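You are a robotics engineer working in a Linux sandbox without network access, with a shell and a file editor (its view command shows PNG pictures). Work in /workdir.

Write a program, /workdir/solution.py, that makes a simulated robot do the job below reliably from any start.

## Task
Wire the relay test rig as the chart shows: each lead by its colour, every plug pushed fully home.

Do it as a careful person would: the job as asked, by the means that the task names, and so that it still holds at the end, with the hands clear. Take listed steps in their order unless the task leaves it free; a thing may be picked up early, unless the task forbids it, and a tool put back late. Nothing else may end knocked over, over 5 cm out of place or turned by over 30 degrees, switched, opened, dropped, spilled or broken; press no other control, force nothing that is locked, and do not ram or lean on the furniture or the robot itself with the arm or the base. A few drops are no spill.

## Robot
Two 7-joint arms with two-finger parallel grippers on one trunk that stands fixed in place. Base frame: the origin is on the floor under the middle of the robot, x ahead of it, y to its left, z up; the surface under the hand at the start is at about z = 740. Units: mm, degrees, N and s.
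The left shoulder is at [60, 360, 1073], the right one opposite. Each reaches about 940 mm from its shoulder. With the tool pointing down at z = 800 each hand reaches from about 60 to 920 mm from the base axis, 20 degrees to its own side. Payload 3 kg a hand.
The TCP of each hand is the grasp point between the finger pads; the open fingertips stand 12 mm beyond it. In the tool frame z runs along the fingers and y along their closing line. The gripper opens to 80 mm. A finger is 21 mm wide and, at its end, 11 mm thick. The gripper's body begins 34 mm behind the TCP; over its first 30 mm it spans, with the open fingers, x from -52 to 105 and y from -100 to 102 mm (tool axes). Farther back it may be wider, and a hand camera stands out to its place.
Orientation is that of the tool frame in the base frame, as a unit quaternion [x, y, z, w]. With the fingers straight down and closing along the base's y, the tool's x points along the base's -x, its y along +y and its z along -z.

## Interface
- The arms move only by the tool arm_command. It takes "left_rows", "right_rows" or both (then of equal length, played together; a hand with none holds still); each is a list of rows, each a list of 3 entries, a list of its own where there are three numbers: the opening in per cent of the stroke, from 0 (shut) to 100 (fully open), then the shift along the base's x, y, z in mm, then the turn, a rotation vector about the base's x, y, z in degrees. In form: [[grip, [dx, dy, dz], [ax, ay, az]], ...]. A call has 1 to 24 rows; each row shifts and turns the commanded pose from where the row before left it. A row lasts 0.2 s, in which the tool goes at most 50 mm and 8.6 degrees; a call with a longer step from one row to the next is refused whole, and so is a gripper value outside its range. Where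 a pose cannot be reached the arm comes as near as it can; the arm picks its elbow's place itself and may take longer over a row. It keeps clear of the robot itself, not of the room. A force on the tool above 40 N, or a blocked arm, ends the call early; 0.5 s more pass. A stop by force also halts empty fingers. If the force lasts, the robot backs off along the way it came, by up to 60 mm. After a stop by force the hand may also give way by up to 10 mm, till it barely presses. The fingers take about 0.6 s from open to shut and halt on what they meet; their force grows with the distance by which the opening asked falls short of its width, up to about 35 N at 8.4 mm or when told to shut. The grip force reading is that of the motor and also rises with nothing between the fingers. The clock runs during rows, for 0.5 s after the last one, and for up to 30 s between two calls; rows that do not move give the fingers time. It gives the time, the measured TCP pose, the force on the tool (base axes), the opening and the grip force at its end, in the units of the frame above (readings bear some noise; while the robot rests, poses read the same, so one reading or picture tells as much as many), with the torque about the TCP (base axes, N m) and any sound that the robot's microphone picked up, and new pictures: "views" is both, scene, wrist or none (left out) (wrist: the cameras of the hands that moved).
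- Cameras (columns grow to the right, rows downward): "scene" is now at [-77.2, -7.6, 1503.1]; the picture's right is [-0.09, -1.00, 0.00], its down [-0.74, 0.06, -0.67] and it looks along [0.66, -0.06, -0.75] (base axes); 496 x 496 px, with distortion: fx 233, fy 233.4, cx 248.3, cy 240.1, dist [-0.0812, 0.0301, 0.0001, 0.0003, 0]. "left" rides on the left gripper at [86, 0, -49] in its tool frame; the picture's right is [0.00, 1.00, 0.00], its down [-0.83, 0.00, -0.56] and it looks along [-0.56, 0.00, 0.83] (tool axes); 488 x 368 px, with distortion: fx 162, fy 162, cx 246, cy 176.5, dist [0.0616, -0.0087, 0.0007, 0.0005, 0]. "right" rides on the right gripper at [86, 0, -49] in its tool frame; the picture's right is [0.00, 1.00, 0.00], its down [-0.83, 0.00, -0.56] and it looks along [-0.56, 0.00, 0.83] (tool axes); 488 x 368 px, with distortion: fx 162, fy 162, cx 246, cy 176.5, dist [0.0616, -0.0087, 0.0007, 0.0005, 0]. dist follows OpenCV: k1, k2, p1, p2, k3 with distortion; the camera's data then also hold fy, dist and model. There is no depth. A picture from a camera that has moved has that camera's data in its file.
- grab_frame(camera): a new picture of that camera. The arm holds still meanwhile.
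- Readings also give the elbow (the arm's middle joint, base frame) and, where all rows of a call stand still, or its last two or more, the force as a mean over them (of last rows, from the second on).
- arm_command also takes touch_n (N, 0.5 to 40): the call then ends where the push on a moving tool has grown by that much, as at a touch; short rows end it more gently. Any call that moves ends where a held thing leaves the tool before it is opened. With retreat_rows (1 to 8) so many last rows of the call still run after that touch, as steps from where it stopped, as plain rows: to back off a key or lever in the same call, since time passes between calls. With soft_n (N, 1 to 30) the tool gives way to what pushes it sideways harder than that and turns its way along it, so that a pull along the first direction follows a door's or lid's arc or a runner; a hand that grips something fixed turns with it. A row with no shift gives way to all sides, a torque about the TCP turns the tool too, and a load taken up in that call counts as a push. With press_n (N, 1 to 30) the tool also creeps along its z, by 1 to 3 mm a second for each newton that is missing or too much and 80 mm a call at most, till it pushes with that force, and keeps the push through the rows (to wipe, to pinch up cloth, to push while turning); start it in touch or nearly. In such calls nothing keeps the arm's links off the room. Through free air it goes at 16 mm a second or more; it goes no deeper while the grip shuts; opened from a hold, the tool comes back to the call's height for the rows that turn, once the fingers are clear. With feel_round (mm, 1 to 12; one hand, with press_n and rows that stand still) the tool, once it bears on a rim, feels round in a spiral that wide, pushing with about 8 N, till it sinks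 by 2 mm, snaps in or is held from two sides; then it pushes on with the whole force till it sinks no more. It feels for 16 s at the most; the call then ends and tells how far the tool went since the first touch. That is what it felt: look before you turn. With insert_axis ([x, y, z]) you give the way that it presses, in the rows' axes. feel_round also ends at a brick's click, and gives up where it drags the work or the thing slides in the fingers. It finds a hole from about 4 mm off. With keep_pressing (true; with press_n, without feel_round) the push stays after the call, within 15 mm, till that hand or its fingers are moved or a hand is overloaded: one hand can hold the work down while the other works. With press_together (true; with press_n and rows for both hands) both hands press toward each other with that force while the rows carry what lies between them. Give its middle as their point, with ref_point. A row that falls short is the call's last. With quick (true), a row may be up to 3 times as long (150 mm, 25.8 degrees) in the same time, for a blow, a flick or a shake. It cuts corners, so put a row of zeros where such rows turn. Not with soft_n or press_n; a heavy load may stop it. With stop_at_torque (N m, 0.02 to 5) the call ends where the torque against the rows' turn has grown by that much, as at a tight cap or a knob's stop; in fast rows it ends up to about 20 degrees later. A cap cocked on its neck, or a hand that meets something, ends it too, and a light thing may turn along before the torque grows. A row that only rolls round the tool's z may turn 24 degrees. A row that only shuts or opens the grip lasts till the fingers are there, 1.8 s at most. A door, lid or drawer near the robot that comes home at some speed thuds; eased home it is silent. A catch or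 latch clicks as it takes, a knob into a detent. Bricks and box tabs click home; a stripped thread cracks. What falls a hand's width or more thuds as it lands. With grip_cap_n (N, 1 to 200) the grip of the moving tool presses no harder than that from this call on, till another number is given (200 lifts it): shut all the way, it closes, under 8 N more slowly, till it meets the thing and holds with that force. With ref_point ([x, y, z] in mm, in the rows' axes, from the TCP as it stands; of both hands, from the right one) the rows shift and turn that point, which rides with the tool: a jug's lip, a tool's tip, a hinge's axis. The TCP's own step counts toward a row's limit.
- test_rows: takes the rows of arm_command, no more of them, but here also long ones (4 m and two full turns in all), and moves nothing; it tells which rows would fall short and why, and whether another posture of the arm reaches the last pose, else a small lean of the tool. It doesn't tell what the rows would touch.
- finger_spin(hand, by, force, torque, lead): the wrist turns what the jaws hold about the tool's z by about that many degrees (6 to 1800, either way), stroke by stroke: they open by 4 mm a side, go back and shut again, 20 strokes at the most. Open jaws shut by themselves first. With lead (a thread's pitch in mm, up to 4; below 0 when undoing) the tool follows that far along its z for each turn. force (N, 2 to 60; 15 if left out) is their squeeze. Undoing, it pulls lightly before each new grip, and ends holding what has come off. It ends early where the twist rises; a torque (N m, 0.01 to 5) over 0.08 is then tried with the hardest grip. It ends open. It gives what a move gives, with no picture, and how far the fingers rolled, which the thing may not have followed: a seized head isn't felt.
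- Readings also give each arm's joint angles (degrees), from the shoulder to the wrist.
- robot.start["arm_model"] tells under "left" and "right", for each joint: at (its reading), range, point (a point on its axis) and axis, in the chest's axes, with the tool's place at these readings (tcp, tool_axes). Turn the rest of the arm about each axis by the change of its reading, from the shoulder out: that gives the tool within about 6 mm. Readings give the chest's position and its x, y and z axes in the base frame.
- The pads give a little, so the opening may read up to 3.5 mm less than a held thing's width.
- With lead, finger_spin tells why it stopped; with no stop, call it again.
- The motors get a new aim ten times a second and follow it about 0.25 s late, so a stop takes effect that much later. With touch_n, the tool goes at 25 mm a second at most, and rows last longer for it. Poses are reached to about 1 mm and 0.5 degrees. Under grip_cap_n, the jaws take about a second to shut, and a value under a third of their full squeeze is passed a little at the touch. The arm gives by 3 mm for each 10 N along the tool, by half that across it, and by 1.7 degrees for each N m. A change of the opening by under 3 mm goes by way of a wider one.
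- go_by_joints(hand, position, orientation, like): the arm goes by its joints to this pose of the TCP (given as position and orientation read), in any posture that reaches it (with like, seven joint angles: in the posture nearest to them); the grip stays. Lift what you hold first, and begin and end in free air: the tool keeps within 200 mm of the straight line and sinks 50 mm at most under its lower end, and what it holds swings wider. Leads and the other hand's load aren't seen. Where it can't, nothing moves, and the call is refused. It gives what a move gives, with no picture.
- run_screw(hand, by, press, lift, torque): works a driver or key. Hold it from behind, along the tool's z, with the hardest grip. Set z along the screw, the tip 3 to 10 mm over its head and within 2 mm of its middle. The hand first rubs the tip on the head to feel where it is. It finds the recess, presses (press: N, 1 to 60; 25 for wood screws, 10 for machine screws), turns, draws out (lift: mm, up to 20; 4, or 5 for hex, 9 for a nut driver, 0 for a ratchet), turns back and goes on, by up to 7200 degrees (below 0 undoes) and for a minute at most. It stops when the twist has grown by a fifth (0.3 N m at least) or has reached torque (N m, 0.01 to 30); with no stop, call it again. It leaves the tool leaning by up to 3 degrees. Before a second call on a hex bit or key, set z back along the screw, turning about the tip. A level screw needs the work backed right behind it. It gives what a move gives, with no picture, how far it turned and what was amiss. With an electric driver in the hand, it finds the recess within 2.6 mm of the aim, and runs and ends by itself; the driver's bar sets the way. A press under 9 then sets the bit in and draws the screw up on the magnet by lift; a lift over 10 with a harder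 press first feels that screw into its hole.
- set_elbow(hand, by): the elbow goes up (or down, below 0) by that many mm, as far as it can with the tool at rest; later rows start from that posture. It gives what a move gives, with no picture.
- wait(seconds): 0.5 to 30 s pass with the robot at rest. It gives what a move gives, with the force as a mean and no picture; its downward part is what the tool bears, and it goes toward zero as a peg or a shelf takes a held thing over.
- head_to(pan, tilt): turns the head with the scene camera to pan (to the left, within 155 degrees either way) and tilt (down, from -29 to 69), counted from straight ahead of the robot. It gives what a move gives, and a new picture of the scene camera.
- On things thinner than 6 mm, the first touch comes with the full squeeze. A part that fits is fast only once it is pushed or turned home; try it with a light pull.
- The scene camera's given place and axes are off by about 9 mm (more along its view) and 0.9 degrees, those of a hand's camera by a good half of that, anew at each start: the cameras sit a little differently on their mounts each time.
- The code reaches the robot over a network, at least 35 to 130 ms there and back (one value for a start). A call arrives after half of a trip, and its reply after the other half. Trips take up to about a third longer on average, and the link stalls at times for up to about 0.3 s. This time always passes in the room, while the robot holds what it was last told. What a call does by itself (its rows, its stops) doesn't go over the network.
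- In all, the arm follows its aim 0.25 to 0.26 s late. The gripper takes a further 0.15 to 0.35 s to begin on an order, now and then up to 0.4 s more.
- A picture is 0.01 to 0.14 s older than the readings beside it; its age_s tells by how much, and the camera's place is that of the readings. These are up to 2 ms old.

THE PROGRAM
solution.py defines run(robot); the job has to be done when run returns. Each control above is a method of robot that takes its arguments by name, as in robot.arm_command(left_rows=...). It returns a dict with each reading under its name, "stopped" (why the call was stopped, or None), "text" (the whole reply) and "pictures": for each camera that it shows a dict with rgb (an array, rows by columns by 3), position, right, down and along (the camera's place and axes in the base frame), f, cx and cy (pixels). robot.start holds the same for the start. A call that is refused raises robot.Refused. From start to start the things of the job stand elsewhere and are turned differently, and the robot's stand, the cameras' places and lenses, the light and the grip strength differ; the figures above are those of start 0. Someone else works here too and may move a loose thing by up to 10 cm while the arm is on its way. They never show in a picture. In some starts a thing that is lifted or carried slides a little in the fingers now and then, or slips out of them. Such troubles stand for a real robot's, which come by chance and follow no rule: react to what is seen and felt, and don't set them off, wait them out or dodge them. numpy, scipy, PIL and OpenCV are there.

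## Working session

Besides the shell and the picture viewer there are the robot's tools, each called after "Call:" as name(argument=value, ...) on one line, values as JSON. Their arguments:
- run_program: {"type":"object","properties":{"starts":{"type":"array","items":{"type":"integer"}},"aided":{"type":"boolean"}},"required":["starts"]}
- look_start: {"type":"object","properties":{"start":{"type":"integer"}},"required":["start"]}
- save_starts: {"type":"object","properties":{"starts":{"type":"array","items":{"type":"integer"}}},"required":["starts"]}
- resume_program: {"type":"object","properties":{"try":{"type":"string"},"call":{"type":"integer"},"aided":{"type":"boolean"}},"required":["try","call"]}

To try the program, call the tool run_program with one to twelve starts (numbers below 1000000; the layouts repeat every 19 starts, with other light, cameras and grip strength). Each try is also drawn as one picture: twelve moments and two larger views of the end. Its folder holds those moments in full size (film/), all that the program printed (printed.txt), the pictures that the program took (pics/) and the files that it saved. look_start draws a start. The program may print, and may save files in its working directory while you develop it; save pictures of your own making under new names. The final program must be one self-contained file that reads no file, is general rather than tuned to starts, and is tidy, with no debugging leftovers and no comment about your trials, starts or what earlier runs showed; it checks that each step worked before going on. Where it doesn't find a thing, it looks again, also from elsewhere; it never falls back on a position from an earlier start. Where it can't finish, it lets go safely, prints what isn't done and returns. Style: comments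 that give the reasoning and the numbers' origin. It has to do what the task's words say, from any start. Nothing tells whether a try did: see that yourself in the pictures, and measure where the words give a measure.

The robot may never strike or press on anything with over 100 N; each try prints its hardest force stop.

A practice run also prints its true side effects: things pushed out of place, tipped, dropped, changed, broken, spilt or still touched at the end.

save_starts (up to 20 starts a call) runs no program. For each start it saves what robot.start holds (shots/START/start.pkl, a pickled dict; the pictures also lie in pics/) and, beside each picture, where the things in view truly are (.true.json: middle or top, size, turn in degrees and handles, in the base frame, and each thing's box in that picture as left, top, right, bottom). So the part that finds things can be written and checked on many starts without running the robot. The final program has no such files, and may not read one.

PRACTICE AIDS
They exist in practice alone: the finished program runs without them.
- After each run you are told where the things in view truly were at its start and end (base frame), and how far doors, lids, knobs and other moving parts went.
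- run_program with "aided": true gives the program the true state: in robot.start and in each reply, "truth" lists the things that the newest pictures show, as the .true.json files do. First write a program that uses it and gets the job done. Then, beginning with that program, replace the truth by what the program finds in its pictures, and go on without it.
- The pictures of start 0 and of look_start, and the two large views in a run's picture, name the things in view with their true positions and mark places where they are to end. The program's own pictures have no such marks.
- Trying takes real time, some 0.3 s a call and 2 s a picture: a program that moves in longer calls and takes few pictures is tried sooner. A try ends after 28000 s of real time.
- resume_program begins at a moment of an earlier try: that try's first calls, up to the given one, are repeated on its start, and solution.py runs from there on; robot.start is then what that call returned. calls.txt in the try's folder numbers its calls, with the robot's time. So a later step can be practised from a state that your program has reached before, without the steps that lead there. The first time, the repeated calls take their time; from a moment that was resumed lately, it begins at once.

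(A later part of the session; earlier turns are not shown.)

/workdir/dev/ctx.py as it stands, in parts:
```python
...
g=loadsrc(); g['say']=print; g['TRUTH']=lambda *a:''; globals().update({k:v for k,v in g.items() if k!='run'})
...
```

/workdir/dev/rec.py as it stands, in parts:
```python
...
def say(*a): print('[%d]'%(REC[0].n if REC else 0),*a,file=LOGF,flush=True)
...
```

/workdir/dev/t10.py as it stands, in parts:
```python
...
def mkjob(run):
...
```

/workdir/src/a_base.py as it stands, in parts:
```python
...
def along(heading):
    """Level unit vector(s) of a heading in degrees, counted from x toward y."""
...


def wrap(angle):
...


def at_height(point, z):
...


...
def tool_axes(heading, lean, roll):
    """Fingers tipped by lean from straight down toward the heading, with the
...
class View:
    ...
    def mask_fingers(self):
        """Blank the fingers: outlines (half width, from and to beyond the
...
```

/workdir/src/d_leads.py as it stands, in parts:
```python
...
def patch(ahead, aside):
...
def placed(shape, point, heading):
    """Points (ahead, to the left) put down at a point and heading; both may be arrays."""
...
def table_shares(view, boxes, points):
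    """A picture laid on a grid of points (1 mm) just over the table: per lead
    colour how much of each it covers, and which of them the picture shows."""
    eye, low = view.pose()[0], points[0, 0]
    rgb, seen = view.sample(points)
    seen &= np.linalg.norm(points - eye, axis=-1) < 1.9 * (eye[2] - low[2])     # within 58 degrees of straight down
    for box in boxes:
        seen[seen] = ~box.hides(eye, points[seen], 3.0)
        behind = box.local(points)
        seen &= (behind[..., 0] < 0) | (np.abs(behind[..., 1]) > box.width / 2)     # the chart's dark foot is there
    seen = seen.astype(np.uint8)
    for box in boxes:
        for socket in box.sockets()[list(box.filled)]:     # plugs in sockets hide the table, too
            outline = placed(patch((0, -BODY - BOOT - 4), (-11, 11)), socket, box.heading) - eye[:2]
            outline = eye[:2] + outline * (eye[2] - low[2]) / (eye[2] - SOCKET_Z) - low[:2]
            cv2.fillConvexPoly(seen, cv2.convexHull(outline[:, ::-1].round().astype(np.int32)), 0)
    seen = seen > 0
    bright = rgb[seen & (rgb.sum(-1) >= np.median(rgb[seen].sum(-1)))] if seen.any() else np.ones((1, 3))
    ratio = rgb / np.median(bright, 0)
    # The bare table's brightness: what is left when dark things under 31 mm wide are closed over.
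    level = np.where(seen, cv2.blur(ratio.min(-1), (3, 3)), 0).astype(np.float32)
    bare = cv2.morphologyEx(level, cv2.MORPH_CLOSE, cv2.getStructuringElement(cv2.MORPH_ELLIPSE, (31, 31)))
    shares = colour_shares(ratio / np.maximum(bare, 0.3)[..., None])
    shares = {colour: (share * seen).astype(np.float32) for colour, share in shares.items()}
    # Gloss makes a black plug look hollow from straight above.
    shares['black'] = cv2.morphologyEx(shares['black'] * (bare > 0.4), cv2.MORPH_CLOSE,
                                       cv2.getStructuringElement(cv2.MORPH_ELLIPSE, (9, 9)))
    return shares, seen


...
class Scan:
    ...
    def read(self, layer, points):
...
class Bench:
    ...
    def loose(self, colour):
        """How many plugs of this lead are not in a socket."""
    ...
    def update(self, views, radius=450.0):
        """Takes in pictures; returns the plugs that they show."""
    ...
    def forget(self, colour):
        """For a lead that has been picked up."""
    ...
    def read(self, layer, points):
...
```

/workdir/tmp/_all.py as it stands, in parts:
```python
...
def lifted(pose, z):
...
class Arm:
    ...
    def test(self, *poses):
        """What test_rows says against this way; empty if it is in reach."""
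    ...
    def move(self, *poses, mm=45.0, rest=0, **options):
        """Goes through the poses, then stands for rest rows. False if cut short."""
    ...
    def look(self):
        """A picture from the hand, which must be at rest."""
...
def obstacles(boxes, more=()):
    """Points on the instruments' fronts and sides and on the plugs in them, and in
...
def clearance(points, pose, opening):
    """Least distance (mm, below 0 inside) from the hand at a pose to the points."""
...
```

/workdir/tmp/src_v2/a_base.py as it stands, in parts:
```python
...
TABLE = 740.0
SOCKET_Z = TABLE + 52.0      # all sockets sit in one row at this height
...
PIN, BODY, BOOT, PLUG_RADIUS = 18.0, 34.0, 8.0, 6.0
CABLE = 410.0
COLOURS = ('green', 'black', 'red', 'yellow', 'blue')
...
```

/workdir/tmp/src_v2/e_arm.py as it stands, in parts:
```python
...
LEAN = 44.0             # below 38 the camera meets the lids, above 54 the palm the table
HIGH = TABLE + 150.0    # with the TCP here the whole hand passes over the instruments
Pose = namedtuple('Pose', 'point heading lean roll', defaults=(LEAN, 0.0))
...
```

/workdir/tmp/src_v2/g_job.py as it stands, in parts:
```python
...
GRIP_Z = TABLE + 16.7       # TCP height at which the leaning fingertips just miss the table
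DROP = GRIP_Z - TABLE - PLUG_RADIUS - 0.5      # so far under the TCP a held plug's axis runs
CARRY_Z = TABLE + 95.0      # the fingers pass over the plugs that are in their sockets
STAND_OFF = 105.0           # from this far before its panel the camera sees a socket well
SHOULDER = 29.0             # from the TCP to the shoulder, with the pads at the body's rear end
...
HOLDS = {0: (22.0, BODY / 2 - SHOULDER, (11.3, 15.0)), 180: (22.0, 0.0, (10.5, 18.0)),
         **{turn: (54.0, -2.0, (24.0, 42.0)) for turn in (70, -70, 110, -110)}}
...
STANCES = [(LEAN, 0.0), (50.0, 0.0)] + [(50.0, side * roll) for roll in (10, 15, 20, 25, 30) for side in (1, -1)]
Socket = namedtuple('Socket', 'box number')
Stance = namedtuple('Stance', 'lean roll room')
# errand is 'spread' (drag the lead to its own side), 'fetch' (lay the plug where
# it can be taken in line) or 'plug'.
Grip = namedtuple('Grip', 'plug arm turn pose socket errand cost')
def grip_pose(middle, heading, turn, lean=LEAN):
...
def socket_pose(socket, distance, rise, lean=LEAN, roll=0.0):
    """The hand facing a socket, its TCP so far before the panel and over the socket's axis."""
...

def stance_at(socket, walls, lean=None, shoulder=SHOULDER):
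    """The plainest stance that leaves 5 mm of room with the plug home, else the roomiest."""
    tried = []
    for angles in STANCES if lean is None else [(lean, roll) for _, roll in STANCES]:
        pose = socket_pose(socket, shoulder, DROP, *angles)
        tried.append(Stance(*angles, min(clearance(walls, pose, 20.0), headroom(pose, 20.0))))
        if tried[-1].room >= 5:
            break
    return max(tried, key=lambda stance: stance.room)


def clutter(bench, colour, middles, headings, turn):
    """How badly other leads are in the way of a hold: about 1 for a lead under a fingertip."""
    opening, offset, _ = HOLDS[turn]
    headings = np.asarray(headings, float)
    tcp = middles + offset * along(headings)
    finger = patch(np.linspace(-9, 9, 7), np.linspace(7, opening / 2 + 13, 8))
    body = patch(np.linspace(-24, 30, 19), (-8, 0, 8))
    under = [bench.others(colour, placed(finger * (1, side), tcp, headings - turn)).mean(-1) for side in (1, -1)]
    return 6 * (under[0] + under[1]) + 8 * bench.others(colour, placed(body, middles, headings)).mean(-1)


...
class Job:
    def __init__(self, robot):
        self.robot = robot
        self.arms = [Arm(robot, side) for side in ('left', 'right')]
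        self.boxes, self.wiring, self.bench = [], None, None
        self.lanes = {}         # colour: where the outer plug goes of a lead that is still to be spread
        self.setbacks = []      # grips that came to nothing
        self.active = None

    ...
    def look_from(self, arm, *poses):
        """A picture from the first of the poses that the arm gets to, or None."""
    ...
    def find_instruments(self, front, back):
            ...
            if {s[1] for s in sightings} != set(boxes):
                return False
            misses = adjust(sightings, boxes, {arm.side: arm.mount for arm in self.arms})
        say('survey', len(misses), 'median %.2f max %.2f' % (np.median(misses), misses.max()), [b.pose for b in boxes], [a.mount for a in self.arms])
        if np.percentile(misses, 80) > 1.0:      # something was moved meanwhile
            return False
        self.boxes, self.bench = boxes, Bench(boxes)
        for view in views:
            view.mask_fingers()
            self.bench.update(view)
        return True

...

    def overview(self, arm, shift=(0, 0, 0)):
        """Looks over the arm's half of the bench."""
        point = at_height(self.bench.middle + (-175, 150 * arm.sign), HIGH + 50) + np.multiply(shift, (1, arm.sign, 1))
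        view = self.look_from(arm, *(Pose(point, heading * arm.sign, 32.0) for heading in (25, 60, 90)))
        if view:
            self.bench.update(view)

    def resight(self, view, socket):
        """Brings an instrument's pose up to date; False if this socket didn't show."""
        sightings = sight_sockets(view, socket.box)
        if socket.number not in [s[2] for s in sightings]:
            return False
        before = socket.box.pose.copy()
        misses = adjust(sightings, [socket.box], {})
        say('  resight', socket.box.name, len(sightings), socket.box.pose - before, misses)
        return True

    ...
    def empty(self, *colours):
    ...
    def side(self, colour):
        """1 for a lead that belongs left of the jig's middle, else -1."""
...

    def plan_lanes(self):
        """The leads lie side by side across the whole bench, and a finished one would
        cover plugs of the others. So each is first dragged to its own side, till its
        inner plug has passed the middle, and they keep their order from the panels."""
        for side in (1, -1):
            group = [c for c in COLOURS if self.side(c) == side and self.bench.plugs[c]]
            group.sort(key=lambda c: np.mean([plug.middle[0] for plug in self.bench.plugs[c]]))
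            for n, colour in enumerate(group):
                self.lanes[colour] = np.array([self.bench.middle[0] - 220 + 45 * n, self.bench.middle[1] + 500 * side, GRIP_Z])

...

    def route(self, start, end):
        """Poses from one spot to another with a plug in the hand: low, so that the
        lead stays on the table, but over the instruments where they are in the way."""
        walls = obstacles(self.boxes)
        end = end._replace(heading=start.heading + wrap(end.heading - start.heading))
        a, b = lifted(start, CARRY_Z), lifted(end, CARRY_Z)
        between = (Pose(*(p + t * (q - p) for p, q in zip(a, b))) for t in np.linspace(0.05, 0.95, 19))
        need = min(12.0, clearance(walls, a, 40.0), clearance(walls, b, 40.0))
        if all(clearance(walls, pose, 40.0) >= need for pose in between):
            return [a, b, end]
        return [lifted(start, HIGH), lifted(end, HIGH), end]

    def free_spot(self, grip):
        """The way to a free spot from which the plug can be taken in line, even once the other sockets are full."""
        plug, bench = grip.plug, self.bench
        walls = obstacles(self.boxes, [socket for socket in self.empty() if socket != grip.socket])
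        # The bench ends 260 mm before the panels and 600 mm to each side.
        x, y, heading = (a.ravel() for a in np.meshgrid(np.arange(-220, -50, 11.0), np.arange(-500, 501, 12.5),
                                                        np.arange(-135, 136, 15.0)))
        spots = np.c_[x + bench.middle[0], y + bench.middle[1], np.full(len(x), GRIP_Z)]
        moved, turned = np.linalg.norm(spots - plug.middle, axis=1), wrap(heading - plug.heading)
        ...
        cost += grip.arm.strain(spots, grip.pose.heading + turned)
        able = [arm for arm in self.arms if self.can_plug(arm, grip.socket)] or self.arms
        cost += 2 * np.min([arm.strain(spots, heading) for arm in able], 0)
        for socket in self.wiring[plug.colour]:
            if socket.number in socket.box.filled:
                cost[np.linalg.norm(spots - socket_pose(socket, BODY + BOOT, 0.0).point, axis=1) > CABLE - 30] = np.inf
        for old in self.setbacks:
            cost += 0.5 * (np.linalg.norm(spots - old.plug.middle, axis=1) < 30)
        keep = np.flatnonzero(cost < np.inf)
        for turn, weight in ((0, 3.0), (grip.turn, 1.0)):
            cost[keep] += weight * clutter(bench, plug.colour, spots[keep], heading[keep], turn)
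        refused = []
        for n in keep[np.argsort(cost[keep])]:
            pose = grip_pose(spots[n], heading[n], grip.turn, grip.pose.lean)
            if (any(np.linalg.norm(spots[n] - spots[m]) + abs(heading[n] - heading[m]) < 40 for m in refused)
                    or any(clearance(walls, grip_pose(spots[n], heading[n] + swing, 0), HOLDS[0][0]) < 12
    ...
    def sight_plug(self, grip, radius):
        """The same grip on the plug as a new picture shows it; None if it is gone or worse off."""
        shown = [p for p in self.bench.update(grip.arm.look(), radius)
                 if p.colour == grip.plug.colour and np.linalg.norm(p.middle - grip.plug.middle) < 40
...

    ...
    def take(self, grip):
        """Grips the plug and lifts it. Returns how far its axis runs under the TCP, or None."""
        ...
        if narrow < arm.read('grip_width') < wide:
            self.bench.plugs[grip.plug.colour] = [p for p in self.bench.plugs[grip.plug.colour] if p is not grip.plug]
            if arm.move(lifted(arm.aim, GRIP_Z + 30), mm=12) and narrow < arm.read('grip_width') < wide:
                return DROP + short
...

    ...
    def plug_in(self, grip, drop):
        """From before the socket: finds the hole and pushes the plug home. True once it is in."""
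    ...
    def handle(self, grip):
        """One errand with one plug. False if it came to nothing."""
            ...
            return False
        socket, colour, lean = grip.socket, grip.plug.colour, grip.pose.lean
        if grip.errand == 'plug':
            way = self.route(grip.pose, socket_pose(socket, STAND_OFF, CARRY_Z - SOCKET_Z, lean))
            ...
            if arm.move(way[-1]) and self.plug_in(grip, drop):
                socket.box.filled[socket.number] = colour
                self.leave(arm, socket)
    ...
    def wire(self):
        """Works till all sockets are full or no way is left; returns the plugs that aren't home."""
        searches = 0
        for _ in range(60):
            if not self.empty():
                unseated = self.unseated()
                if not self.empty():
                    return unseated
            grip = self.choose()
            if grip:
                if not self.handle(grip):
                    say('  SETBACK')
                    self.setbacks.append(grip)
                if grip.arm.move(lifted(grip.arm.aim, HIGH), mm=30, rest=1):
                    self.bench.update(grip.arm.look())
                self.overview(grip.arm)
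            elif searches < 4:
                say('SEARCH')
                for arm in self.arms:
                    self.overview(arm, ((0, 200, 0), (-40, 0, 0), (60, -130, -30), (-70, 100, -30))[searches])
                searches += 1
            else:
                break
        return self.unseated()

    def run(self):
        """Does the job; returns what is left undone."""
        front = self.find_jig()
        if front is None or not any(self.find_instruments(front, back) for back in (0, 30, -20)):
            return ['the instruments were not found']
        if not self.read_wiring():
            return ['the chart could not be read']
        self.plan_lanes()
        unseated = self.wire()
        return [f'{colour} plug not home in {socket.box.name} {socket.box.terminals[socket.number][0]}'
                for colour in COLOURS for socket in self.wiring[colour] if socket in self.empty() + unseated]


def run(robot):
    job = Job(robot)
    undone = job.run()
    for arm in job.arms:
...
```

View /workdir/tmp/a.png

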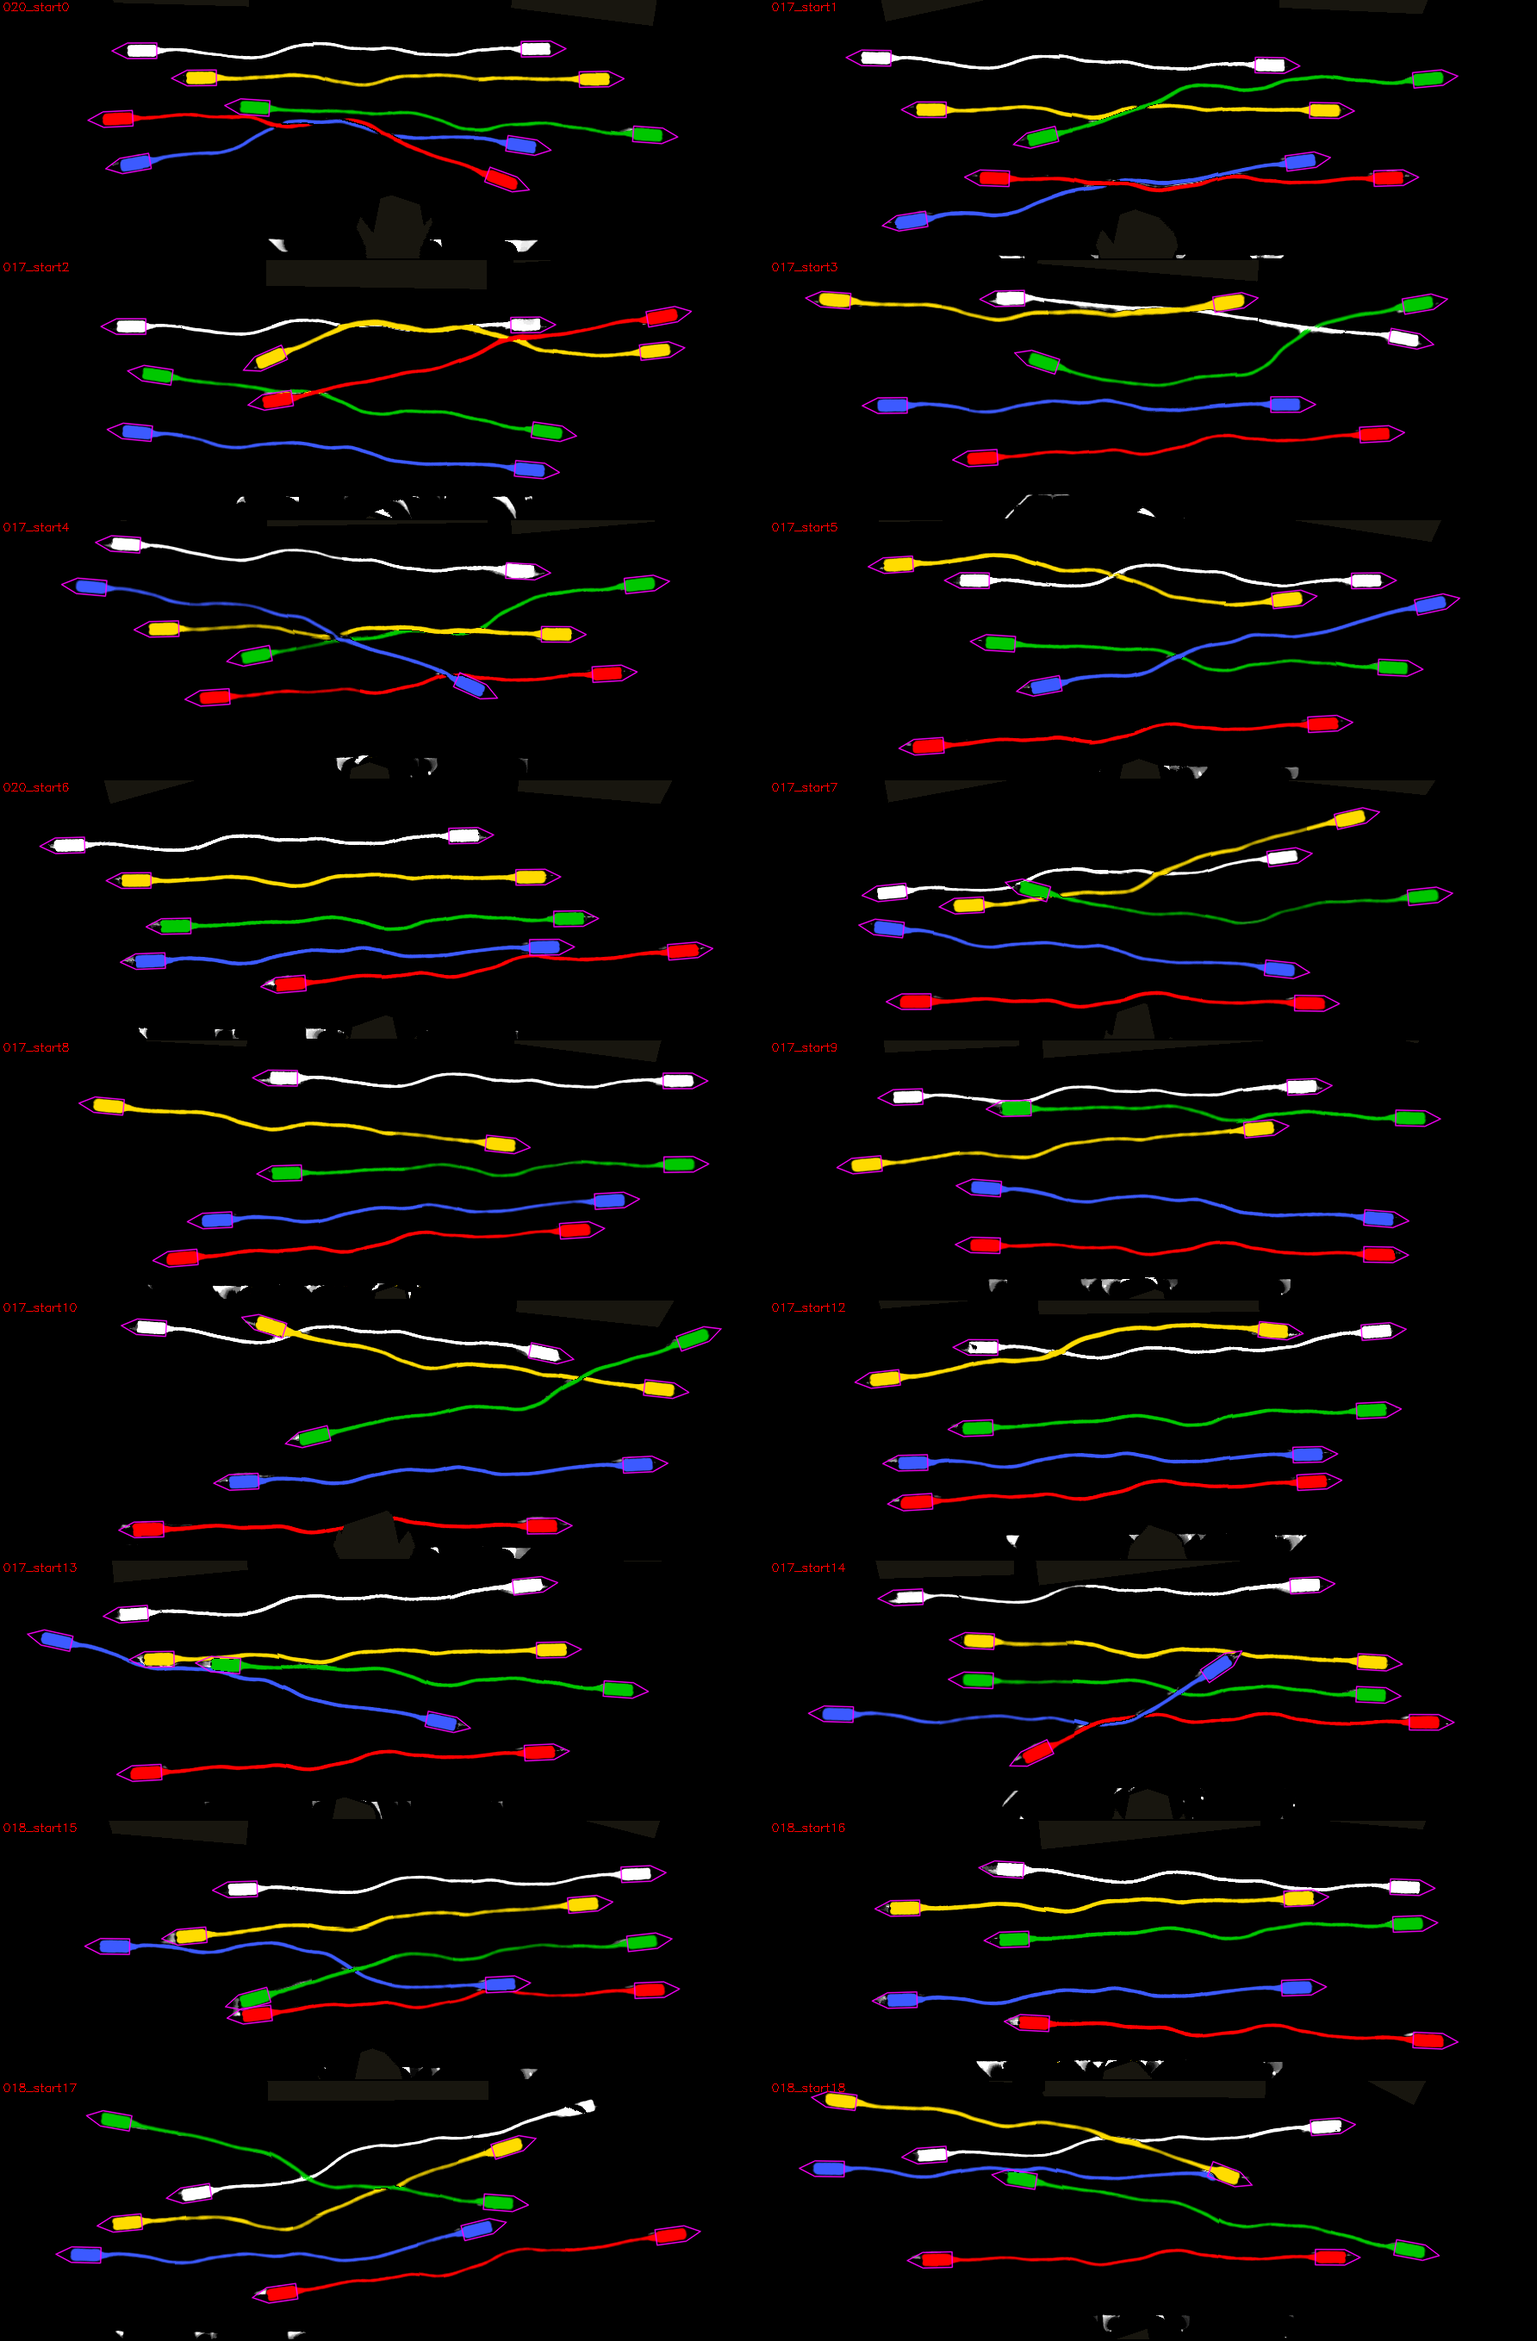

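```bash
cd /workdir && python3 - <<'E'
s=open('src/d_leads.py').read()
s=s.replace('''    shares['black'] = cv2.morphologyEx(shares['black'] * (bare > 0.4), cv2.MORPH_CLOSE,
                                       cv2.getStructuringElement(cv2.MORPH_ELLIPSE, (9, 9)))
''','''    black = cv2.morphologyEx(shares.pop('black') * (bare > 0.4), cv2.MORPH_CLOSE, cv2.getStructuringElement(cv2.MORPH_ELLIPSE, (9, 9)))
    shares['black'] = np.clip(black - sum(shares.values()), 0, 1)
''')
open('src/d_leads.py','w').write(s)

s=open('src/g_job.py').read()
s=s.replace('''Socket = namedtuple''','''# A lead that hangs from the hand ends 462 mm under the TCP and 58 mm behind it.
HANG_Z, HANG_BACK = TABLE + 490.0, 58.0
LAID = 470.0                # from the TCP to where the lower pin lands, so that the lead ends up taut
Socket = namedtuple''')
s=s.replace('''# errand is 'spread' (drag the lead to its own side), 'fetch' (lay the plug where
# it can be taken in line) or 'plug'.''','''# errand is 'fetch' (lay the plug where it can be taken in line), 'stow' (lay the
# lead beside the instruments) or 'plug'.''')
s=s.replace('''def stance_at(''','''def paying_out(top, end):
    """Poses from where a lead hangs free down to end: first till its lower plug
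    touches, then about round that plug, so that the lead neither drags nor piles up."""
    poses = []
    for across, down in ((0, 0), (0, 0.07), (0.1, 0.18), (0.55, 0.42), (0.85, 0.72), (1, 1)):
        point = top.point + (end.point - top.point) * (across, across, down)
        poses.append(Pose(point, top.heading + across * (end.heading - top.heading), end.lean))
    return poses


def stance_at(''')
s=s.replace('''def clutter(bench, colour, middles, headings, turn):
    """How badly other leads are in the way of a hold: about 1 for a lead under a fingertip."""
    opening, offset, _ = HOLDS[turn]
''','''def clutter(bench, colour, middles, headings, turn):
    """How badly other leads are in the way of a hold: about 1 for a lead under a fingertip."""
    opening, offset, _ = HOLDS[turn]
    others = bench.others(colour)
''')
s=s.replace("bench.others(colour, placed(","bench.read(others, placed(")
s=s.replace('''        self.lanes = {}         # colour: where the outer plug goes of a lead that is still to be spread
''','''        self.stowed = {}        # colour: how far to the side that lead was laid
        self.due = []           # the leads that may be plugged in now
''')
s=s.replace('''            view.mask_fingers()
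            self.bench.update(view)
''','''            view.mask_fingers()
        self.bench.update(views)
''')
a=s.index('    def overview('); b=s.index('    def resight(')
s=s[:a]+'''    def overview(self, arm, spots, z=HIGH + 40):
        """Looks down from spots: ahead of the panels' middle and toward the arm's side.
        At this small lean the fingers hide nothing nearer than the bench's edge."""
        views = []
        for dx, dy in spots:
            point = at_height(self.bench.middle + (dx, dy * arm.sign), z)
            views.append(self.look_from(arm, *(Pose(point, heading * arm.sign, 20.0) for heading in (30, 60, 90))))
        self.bench.update([view for view in views if view])

'''+s[b:]
a=s.index('    def plan_lanes('); b=s.index('    def route(')
s=s[:a]+'''    def in_front(self):
        """The leads that still lie loose before the panels."""
        return [c for c in COLOURS if self.bench.loose(c) == 2 and c not in self.stowed]

    def must_wait(self, colour):
        """Whether this lead's plugs would be in the way of the rolled hand at another empty socket."""
        own = self.empty(colour)
        now, then = obstacles(self.boxes), obstacles(self.boxes, own)
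        return any(stance_at(other, then).room < min(stance_at(other, now).room - 0.5, 3.0)
                   for other in self.empty() if other not in own)

    def grip(self, plug, arm, turn, walls):
        """This hold on a plug with what speaks against it, or None if it can't be done."""
        # The end nearer the middle goes first; the other plug then lies outside the finished leads.
        socket = min(self.empty(plug.colour), key=lambda s: s.box is not self.boxes[0])
        errand, lean = 'stow', LEAN
        if turn or arm.sign != self.side(plug.colour):
            errand = 'fetch'
        elif plug.colour in self.due:
            errand, lean = 'plug', stance_at(socket, walls).lean
        pose = grip_pose(plug.middle, plug.heading, turn, lean)
        pose = pose._replace(heading=wrap(pose.heading - 20 * arm.sign) + 20 * arm.sign)
        strain = float(arm.strain(pose.point, pose.heading))
        room = clearance(walls, pose, HOLDS[turn][0])
        if strain == np.inf or room < 3:
            return None
        cost = strain + float(clutter(self.bench, plug.colour, plug.middle, plug.heading, turn)) + max(10 - room, 0) / 10
        cost += 0.1 * (arm is not self.active) + max(-arm.sign * plug.middle[1] - 50, 0) / 200 + (abs(pose.heading) > 140)
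        cost += 1.2 * (errand == 'fetch') + 0.3 * (turn % 180 != 0)
        for old in self.setbacks:
            if old.plug.colour == plug.colour and np.linalg.norm(old.plug.middle - plug.middle) < 20:
                cost += 1.5 if (old.arm, old.turn) == (arm, turn) else 0.5
        return Grip(plug, arm, turn, pose, socket, errand, cost)

    def choose(self):
        """The next grip. The leads lie across each other, and a finished one would cover
        the rest. So they are first lifted off, the uppermost first, and stowed at the
        sides; then they are wired one by one, and one that is begun is finished."""
        walls, covered, front = obstacles(self.boxes), self.bench.covered(), self.in_front()
        waiting = [c for c in COLOURS if len(front) < 2 and self.bench.loose(c) == 2 and self.must_wait(c)]
        self.due = [c for c in COLOURS if c not in front or (front == [c] and c not in waiting)]
        ranked = []
        for colour, plugs in self.bench.plugs.items():
            rank = 0 if self.bench.loose(colour) < 2 else 10 + 4 * covered[colour]
            if colour in self.stowed:
                rank += 10 + 6 * (colour in waiting) + self.stowed[colour] / 100
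            for plug in plugs:
                ranked += [(rank + grip.cost + 2 * (plug.fit < 0.92), grip) for arm in self.arms for turn in HOLDS
                           if (grip := self.grip(plug, arm, turn, walls))]
        say('  ranked', [(g.plug.colour[:3], round(g.plug.middle[1]), g.arm.side[0], g.turn, g.errand[0], round(g.cost, 1), round(float(r), 1)) for r, g in sorted(ranked, key=lambda r: r[0])[:8]], 'wait', waiting)
        return min(ranked, key=lambda r: r[0])[1] if ranked else None

'''+s[b:]
a=s.index('    def free_spot('); b=s.index('        keep = np.flatnonzero')
s=s[:a]+'''    def hung_ways(self, grip, landing, end):
        """Ways that lift a loose lead clear of the others and lay it out from landing to end.
        Close to the shoulder the arm needs the fingers turned outward."""
        start = lifted(grip.pose, GRIP_Z + 30)
        top = at_height((min(start.point[0], self.bench.middle[0] - 100), start.point[1]), HANG_Z)
        rise = paying_out(start._replace(point=top), start)[-2::-1]
        for heading in grip.arm.sign * np.array([30.0, 60.0, 90.0]):
            yield rise + paying_out(Pose(at_height(landing + HANG_BACK * along(heading), HANG_Z), heading), end)

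    def stow_way(self, grip):
        """The way to a free lane beside the instruments, as far back as the arm reaches, and that lane."""
        arm, colour, walls = grip.arm, grip.plug.colour, obstacles(self.boxes)
        taken = [lane for c, lane in self.stowed.items() if self.side(c) == arm.sign]
        count = sum(self.side(c) == arm.sign for c in COLOURS)
        lane = max(np.linspace(560, 560 - 42 * count, count), key=lambda l: min([abs(l - t) for t in taken] + [50]))
        for outward in (0, 15, 30):
            ends = [Pose(at_height(self.bench.middle + (back, (lane + outward) * arm.sign), GRIP_Z + 25), 10.0 * arm.sign)
                    for back in range(350, 150, -10)]
            ends = [end for end in ends if arm.strain(lifted(end, GRIP_Z).point, end.heading) < 0.75]
            for end in ends[:5:2]:
                if clearance(walls, lifted(end, GRIP_Z), HOLDS[0][0]) < 15:
                    break
                landing = at_height((max(end.point[0] - LAID, self.bench.middle[0] - 205), end.point[1]), TABLE)
                for way in self.hung_ways(grip, landing, end):
                    if not arm.test(grip.pose, *way, lifted(end, GRIP_Z)):
                        say('  lane', lane, landing, end.point, way[6].heading)
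                        return way, lane
        return None, None

    def plug_way(self, grip):
        """The way to the socket. A loose lead is laid out on the way, from a free spot before the outer instrument."""
        arm, socket, lean, walls = grip.arm, grip.socket, grip.pose.lean, obstacles(self.boxes)
        end = socket_pose(socket, STAND_OFF, CARRY_Z - SOCKET_Z, lean)
        ways = [self.route(grip.pose, end)]
        if self.bench.loose(grip.plug.colour) == 2:
            offsets = patch(np.arange(-205, -170, 10), np.arange(280, 400, 10))
            spots = np.c_[offsets * (1, arm.sign) + (self.bench.middle[0], end.point[1]), np.full(len(offsets), TABLE)]
            cost = 30 * self.bench.read(cv2.GaussianBlur(self.bench.others(grip.plug.colour), (0, 0), 25), spots)
            cost += np.linalg.norm(offsets - (-195, 350), axis=1) / 200
            say('  landing', spots[cost.argmin()], offsets[cost.argmin()], cost.min())
            ways = self.hung_ways(grip, spots[cost.argmin()], end)
        home = socket_pose(socket, SHOULDER - 4, DROP, lean, stance_at(socket, walls, lean).roll)
        return next((way for way in ways if not arm.test(grip.pose, *way, home)), None)

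    def free_spot(self, grip):
        """The way to a free spot from which the plug can be taken in line, even once the other sockets are full."""
        plug, bench = grip.plug, self.bench
        walls = obstacles(self.boxes, [socket for socket in self.empty() if socket != grip.socket])
        x, y, heading = (a.ravel() for a in np.meshgrid(np.arange(-210, -50, 11.0), np.arange(-500, 501, 12.5),
                                                        np.arange(-135, 136, 15.0)))
        spots = np.c_[x + bench.middle[0], y + bench.middle[1], np.full(len(x), GRIP_Z)]
        moved, turned = np.linalg.norm(spots - plug.middle, axis=1), wrap(heading - plug.heading)
        cost = (turned / 65) ** 2      # the stiff lead swings a plug back that is turned much
        cost += moved / 250 + np.abs(heading) / 300
        cost[moved + np.abs(turned) < 45] = np.inf
        cost += grip.arm.strain(spots, grip.pose.heading + turned)
        cost += 2 * self.arms[self.side(plug.colour) < 0].strain(spots, heading)
        for socket in self.wiring[plug.colour]:
            if socket.number in socket.box.filled:
                cost[np.linalg.norm(spots - socket_pose(socket, BODY + BOOT, 0.0).point, axis=1) > CABLE - 30] = np.inf
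        for old in self.setbacks:
            cost += 0.5 * (np.linalg.norm(spots - old.plug.middle, axis=1) < 30)
'''+s[b:]
s=s.replace("self.bench.update(grip.arm.look(), radius)","self.bench.update([grip.arm.look()], radius)")
s=s.replace('''            self.bench.plugs[grip.plug.colour] = [p for p in self.bench.plugs[grip.plug.colour] if p is not grip.plug]
''','''            self.bench.forget(grip.plug.colour)
            self.stowed.pop(grip.plug.colour, None)
''')
a=s.index("        socket, colour, lean = grip.socket, grip.plug.colour, grip.pose.lean\n        if grip.errand == 'plug':"); b=s.index("                socket.box.filled[socket.number] = colour")
s=s[:a]+'''        socket, colour, way, lane = grip.socket, grip.plug.colour, None, None
        if grip.errand == 'stow':
            way, lane = self.stow_way(grip)
        elif grip.errand == 'plug':
            way = self.plug_way(grip)
        if not way:
            grip = grip._replace(errand='fetch')
            way = self.free_spot(grip)
        drop = way and self.take(grip)
        if not drop:
            return False
        carried = arm.move(*(way[:-1] if grip.errand == 'fetch' else way), mm=32, rest=1)
        say('  carried', carried, arm.read('joint angles'))
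        if carried and lane:
            self.stowed[colour] = lane
        if carried and grip.errand == 'plug':
            if self.plug_in(grip, drop):
'''+s[b:]
a=s.index("        searches = 0\n"); b=s.index("    def run(self):")
s=s[:a]+'''        searches = 0
        for _ in range(60):
            if not self.empty():
                unseated = self.unseated()
                if not self.empty():
                    return unseated
            grip = self.choose()
            lost = [c for c in COLOURS if self.bench.loose(c) and not self.bench.plugs[c]]
            if searches < 6 and (not grip or (lost and grip.errand == 'plug')):
                say('SEARCH', lost)
                dx, z = ((0, 40), (40, 10), (-40, 80))[searches % 3]
                for arm in self.arms:
                    self.overview(arm, [(dx + x, y) for x, y in ((220, 480), (0, 480), (-185, 420), (-185, 180), (-185, -60))], HIGH + z)
                searches += 1
            elif grip:
                worked = self.handle(grip)
                if not worked:
                    say('  SETBACK')
                    self.setbacks.append(grip)
                self.look_after(grip, worked)
            else:
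                break
        return self.unseated()

    def look_after(self, grip, worked):
        """Looks where the lead has gone, and at those that it may have moved."""
        arm, colour = grip.arm, grip.plug.colour
        if not self.bench.loose(colour):
            return
        if arm.move(lifted(arm.aim, max(arm.aim.point[2], HIGH)), mm=30, rest=1):
            self.bench.update([arm.look()])
        spots = [(-185, 300)]
        if colour in self.stowed or not worked:
            spots.insert(0, (0, 480))
        if self.in_front() or not worked:
            spots += [(-185, 50), (-185, -200)]
        self.overview(arm, spots)

'''+s[b:]
s=s.replace("        self.plan_lanes()\n","")
open('src/g_job.py','w').write(s)
E
cat > dev/t12.py <<'E'
from t10 import *
for run in sys.argv[1:]:
    job,log,view=mkjob(run)
    V=[view(r['call'][0]) for r in log if r.get('pictures') and 'scene' not in r['pictures']][:8]
    job.bench.update(V); print(run,job.bench.middle)
    for a in job.arms: a.aim=a.home; a.axes=tool_axes(*a.home[1:])
    for k in range(7):
        t=time.time(); gr=job.choose(); c=gr.plug.colour; print('   ',gr.errand,c,gr.arm.side,gr.turn,'%.1f'%(time.time()-t))
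        if gr.errand=='fetch': job.free_spot(gr)
        way,lane=job.stow_way(gr._replace(arm=job.arms[job.side(c)<0])); job.stowed[c]=lane; job.bench.forget(c)
        if len(job.stowed)==5: break
E
cd dev; python3 t12.py 020_start0 017_start14 017_start7 017_start1 | cut -c1-250
```

```text
020_start0 [581.23  39.33]
  hidden {'red<blu': 42.0, 'blu<red': 40.0}
  ranked [('blu', -122, 'r', 0, 's', 1.1, 11.1), ('gre', -268, 'l', 0, 's', 1.2, 11.2), ('gre', -268, 'r', 0, 'f', 1.3, 11.3), ('blu', 326, 'l', 0, 'f', 1.3, 11.3), ('blu', 326, 'r', 0, 's', 1.5, 11.5), ('bla', 319, 'l', 70, 'f', 1.6, 11.6), ('yel', 
    stow blue right 0 0.9
  lane 560.0 [ 461.23 -520.67  740.  ] [ 931.23 -520.67  781.7 ] -30.0
  hidden {'red<gre': 39.1}
  ranked [('gre', -268, 'l', 0, 's', 1.2, 11.2), ('gre', -268, 'r', 0, 'f', 1.3, 11.3), ('gre', 188, 'l', 0, 's', 1.5, 11.5), ('bla', 319, 'l', 70, 'f', 1.6, 11.6), ('yel', -206, 'r', -70, 'f', 1.6, 11.6), ('yel', 249, 'l', 70, 'f', 1.6, 11.6), ('bla
    stow green left 0 0.7
  lane 560.0 [461.23 599.33 740.  ] [931.23 599.33 781.7 ] 30.0
  hidden {}
  ranked [('red', 346, 'l', 0, 's', 0.1, 10.3), ('red', -98, 'l', 0, 's', 1.2, 11.4), ('bla', 319, 'l', 70, 'f', 1.6, 11.6), ('yel', -206, 'r', -70, 'f', 1.6, 11.6), ('yel', 249, 'l', 70, 'f', 1.6, 11.6), ('bla', 319, 'l', 110, 'f', 1.7, 11.7), ('red
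    stow red left 0 0.5
  lane 497.0 [461.23 536.33 740.  ] [931.23 536.33 781.7 ] 30.0
  hidden {}
  ranked [('bla', 319, 'l', 70, 'f', 1.6, 11.6), ('yel', -206, 'r', -70, 'f', 1.6, 11.6), ('yel', 249, 'l', 70, 'f', 1.6, 11.6), ('bla', 319, 'l', 110, 'f', 1.7, 11.7), ('yel', -206, 'r', -110, 'f', 1.9, 11.9), ('bla', -139, 'r', -70, 'f', 2.0, 12.0)
    fetch black left 70 0.3
  spot [404.23 276.83 756.7 ] 90.0 cost 0.8
  lane 434.0 [461.23 473.33 740.  ] [931.23 473.33 781.7 ] 30.0
  hidden {}
  ranked [('yel', -206, 'r', -70, 'f', 1.6, 11.6), ('yel', 249, 'l', 70, 'f', 1.6, 11.6), ('yel', -206, 'r', -110, 'f', 1.9, 11.9), ('yel', 249, 'l', 110, 'f', 2.0, 12.0), ('yel', -206, 'l', -70, 'f', 2.4, 12.4), ('yel', -206, 'l', -110, 'f', 2.4, 12
    fetch yellow right -70 0.3
  spot [ 426.23 -173.17  756.7 ] -90.0 cost 0.6
  lane 476.0 [ 461.23 -436.67  740.  ] [ 931.23 -436.67  781.7 ] -30.0
017_start14 [766.43  19.47]
  hidden {'gre<blu': 6.0, 'red<blu': 18.0, 'blu<red': 14.0}
  ranked [('yel', -237, 'r', 0, 's', 0.1, 10.1), ('blu', 382, 'l', 0, 'f', 1.3, 11.3), ('blu', -57, 'r', 0, 's', 1.5, 11.5), ('bla', -159, 'r', -110, 'f', 1.6, 11.6), ('yel', -237, 'r', -110, 'f', 1.6, 11.6), ('blu', 382, 'l', 70, 'f', 1.6, 11.6), ('
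    stow yellow right 0 1.1
  lane 560.0 [ 561.43 -540.53  740.  ] [ 966.43 -540.53  781.7 ] -30.0
  hidden {'gre<blu': 6.0, 'red<blu': 18.0, 'blu<red': 14.0}
  ranked [('blu', -57, 'r', 0, 's', 1.1, 11.1), ('blu', 382, 'l', 0, 'f', 1.3, 11.3), ('bla', -159, 'r', -110, 'f', 1.6, 11.6), ('blu', 382, 'l', 70, 'f', 1.6, 11.6), ('blu', 382, 'l', 110, 'f', 1.6, 11.6), ('blu', -57, 'r', -70, 'f', 1.9, 11.9), ('b
    stow blue right 0 0.8
  lane 476.0 [ 561.43 -456.53  740.  ] [ 976.43 -456.53  781.7 ] -30.0
  hidden {'red<bla': 0.7}
  ranked [('gre', 220, 'l', 0, 's', 0.1, 10.1), ('red', 152, 'l', 0, 's', 0.2, 11.0), ('gre', -236, 'r', 0, 'f', 1.3, 11.3), ('gre', -236, 'l', 0, 's', 1.4, 11.4), ('gre', -236, 'r', -110, 'f', 1.6, 11.6), ('gre', 220, 'l', 70, 'f', 1.6, 11.6), ('gre
    stow green left 0 0.6
  lane 560.0 [561.43 579.47 740.  ] [956.43 579.47 781.7 ] 30.0
  hidden {'red<bla': 0.7}
  ranked [('red', 152, 'l', 0, 's', 0.2, 11.0), ('bla', -159, 'r', -110, 'f', 1.6, 11.6), ('red', -297, 'r', 0, 'f', 1.4, 12.1), ('red', -297, 'l', 0, 's', 1.5, 12.2), ('red', -297, 'r', -110, 'f', 1.6, 12.3), ('red', 152, 'l', 70, 'f', 1.7, 12.4), (
    stow red left 0 0.4
  lane 497.0 [561.43 516.47 740.  ] [976.43 516.47 781.7 ] 30.0
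  hidden {}
  ranked [('bla', -159, 'r', -110, 'f', 1.6, 11.6), ('bla', -159, 'l', -110, 'f', 3.1, 13.1)] wait []
    fetch black right -110 0.3
  spot [ 666.43 -230.53  756.7 ] -75.0 cost 0.7
  lane 434.0 [561.43 483.47 740.  ] [976.43 483.47 781.7 ] 30.0
017_start7 [ 603.8  -131.27]
  hidden {'bla<gre': 5.5, 'bla<yel': 15.5, 'yel<gre': 20.0}
  ranked [('blu', -281, 'r', 0, 's', 0.1, 10.1), ('red', 141, 'l', 0, 's', 0.1, 10.1), ('blu', 173, 'r', 0, 's', 0.7, 10.7), ('blu', 173, 'l', 0, 'f', 1.3, 11.3), ('gre', -447, 'r', 0, 'f', 1.3, 11.3), ('red', -315, 'r', 0, 'f', 1.3, 11.3), ('red', -
    stow blue right 0 1.3
  lane 560.0 [ 453.8  -691.27  740.  ] [ 923.8  -691.27  781.7 ] -30.0
  hidden {'bla<gre': 5.5, 'bla<yel': 15.5, 'yel<gre': 20.0}
  ranked [('red', 141, 'l', 0, 's', 0.1, 10.1), ('gre', -447, 'r', 0, 'f', 1.3, 11.3), ('red', -315, 'r', 0, 'f', 1.3, 11.3), ('red', -315, 'l', 0, 's', 1.4, 11.4), ('red', -315, 'r', -70, 'f', 1.6, 11.6), ('red', 141, 'l', 70, 'f', 1.6, 11.6), ('red
    stow red left 0 1.0
  lane 560.0 [483.8  428.73 740.  ] [953.8  428.73 781.7 ] 30.0
  hidden {'bla<gre': 5.5, 'bla<yel': 15.5, 'yel<gre': 20.0}
  ranked [('gre', -447, 'r', 0, 'f', 1.3, 11.3), ('gre', 4, 'l', 0, 's', 1.9, 11.9), ('gre', -447, 'r', -110, 'f', 2.0, 12.0), ('gre', -447, 'r', 180, 'f', 2.3, 12.3), ('gre', -447, 'l', 0, 's', 2.4, 12.4), ('gre', -447, 'r', -70, 'f', 2.4, 12.4), ('
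    fetch green right 0 0.8
  spot [ 437.8  -418.77  756.7 ] -75.0 cost 0.4
  lane 497.0 [483.8  365.73 740.  ] [953.8  365.73 781.7 ] 30.0
  hidden {'bla<yel': 15.5}
  ranked [('yel', 79, 'r', 0, 's', 1.6, 11.6), ('yel', 79, 'l', 110, 'f', 1.9, 11.9), ('yel', 79, 'r', 110, 'f', 2.1, 12.1), ('yel', 79, 'l', 70, 'f', 2.2, 12.2), ('yel', 79, 'l', 0, 'f', 2.2, 12.2), ('yel', 79, 'r', 70, 'f', 2.3, 12.3), ('yel', 79, 
    stow yellow right 0 0.5
  lane 476.0 [ 483.8  -607.27  740.  ] [ 953.8  -607.27  781.7 ] -30.0
  hidden {}
  ranked [('bla', 169, 'l', 0, 's', 0.7, 10.7), ('bla', 169, 'l', 70, 'f', 1.6, 11.6), ('bla', -284, 'r', -70, 'f', 1.6, 11.6), ('bla', -284, 'r', -110, 'f', 1.7, 11.7), ('bla', 169, 'l', 110, 'f', 1.9, 11.9), ('bla', 169, 'r', 70, 'f', 2.2, 12.2), (
    stow black left 0 0.5
  lane 434.0 [483.8  332.73 740.  ] [953.8  332.73 781.7 ] 30.0
017_start1 [650.2  -22.57]
  hidden {'yel<gre': 16.0, 'blu<red': 18.0}
  ranked [('red', 159, 'l', 0, 's', 0.1, 10.1), ('gre', 103, 'l', 0, 's', 0.2, 10.2), ('red', -298, 'r', 0, 'f', 1.5, 11.5), ('red', -298, 'l', 0, 's', 1.5, 11.5), ('gre', -344, 'r', -110, 'f', 1.6, 11.6), ('bla', -160, 'r', -110, 'f', 1.6, 11.6), ('
    stow red left 0 1.3
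  lane 560.0 [500.2  537.43 740.  ] [970.2  537.43 781.7 ] 30.0
  hidden {'yel<gre': 16.0, 'blu<bla': 1.8}
  ranked [('gre', 103, 'l', 0, 's', 0.2, 10.2), ('gre', -344, 'r', -110, 'f', 1.6, 11.6), ('bla', -160, 'r', -110, 'f', 1.6, 11.6), ('gre', -344, 'r', -70, 'f', 1.6, 11.6), ('gre', 103, 'r', 180, 'f', 1.6, 11.6), ('gre', 103, 'l', 110, 'f', 1.6, 11.6
    stow green left 0 1.0
  lane 497.0 [510.2  474.43 740.  ] [980.2  474.43 781.7 ] 30.0
  hidden {'blu<bla': 1.8}
  ranked [('yel', -224, 'r', 0, 's', 0.1, 10.1), ('yel', 232, 'r', 0, 's', 1.1, 11.1), ('yel', 232, 'l', 0, 'f', 1.3, 11.3), ('bla', -160, 'r', -70, 'f', 1.6, 11.6), ('bla', -160, 'r', -110, 'f', 1.6, 11.6), ('yel', 232, 'l', 70, 'f', 1.6, 11.6), ('y
    stow yellow right 0 0.7
  lane 560.0 [ 490.2  -582.57  740.  ] [ 960.2  -582.57  781.7 ] -30.0
  hidden {'blu<bla': 1.8}
  ranked [('bla', -160, 'r', -70, 'f', 1.6, 11.6), ('bla', -160, 'r', -110, 'f', 1.6, 11.6), ('bla', 296, 'l', 110, 'f', 1.7, 11.7), ('bla', 296, 'l', 70, 'f', 1.8, 11.8), ('blu', -196, 'r', 0, 's', 0.1, 11.9), ('bla', -160, 'l', -70, 'f', 2.2, 12.2)
    fetch black right -70 0.5
  spot [ 517.2  -172.57  756.7 ] -75.0 cost 0.5
  lane 434.0 [510.2  441.43 740.  ] [980.2  441.43 781.7 ] 30.0
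  hidden {}
  ranked [('blu', -196, 'r', 0, 'p', 0.1, 10.1), ('blu', 255, 'r', 0, 'p', 1.2, 11.2), ('blu', 255, 'l', 0, 'f', 1.3, 11.3), ('blu', 255, 'l', 70, 'f', 1.6, 11.6), ('blu', -196, 'r', -70, 'f', 1.6, 11.6), ('blu', -196, 'l', 0, 'f', 2.0, 12.0), ('blu'
    plug blue right 0 0.7
  lane 476.0 [ 510.2  -498.57  740.  ] [ 980.2  -498.57  781.7 ] -30.0
```

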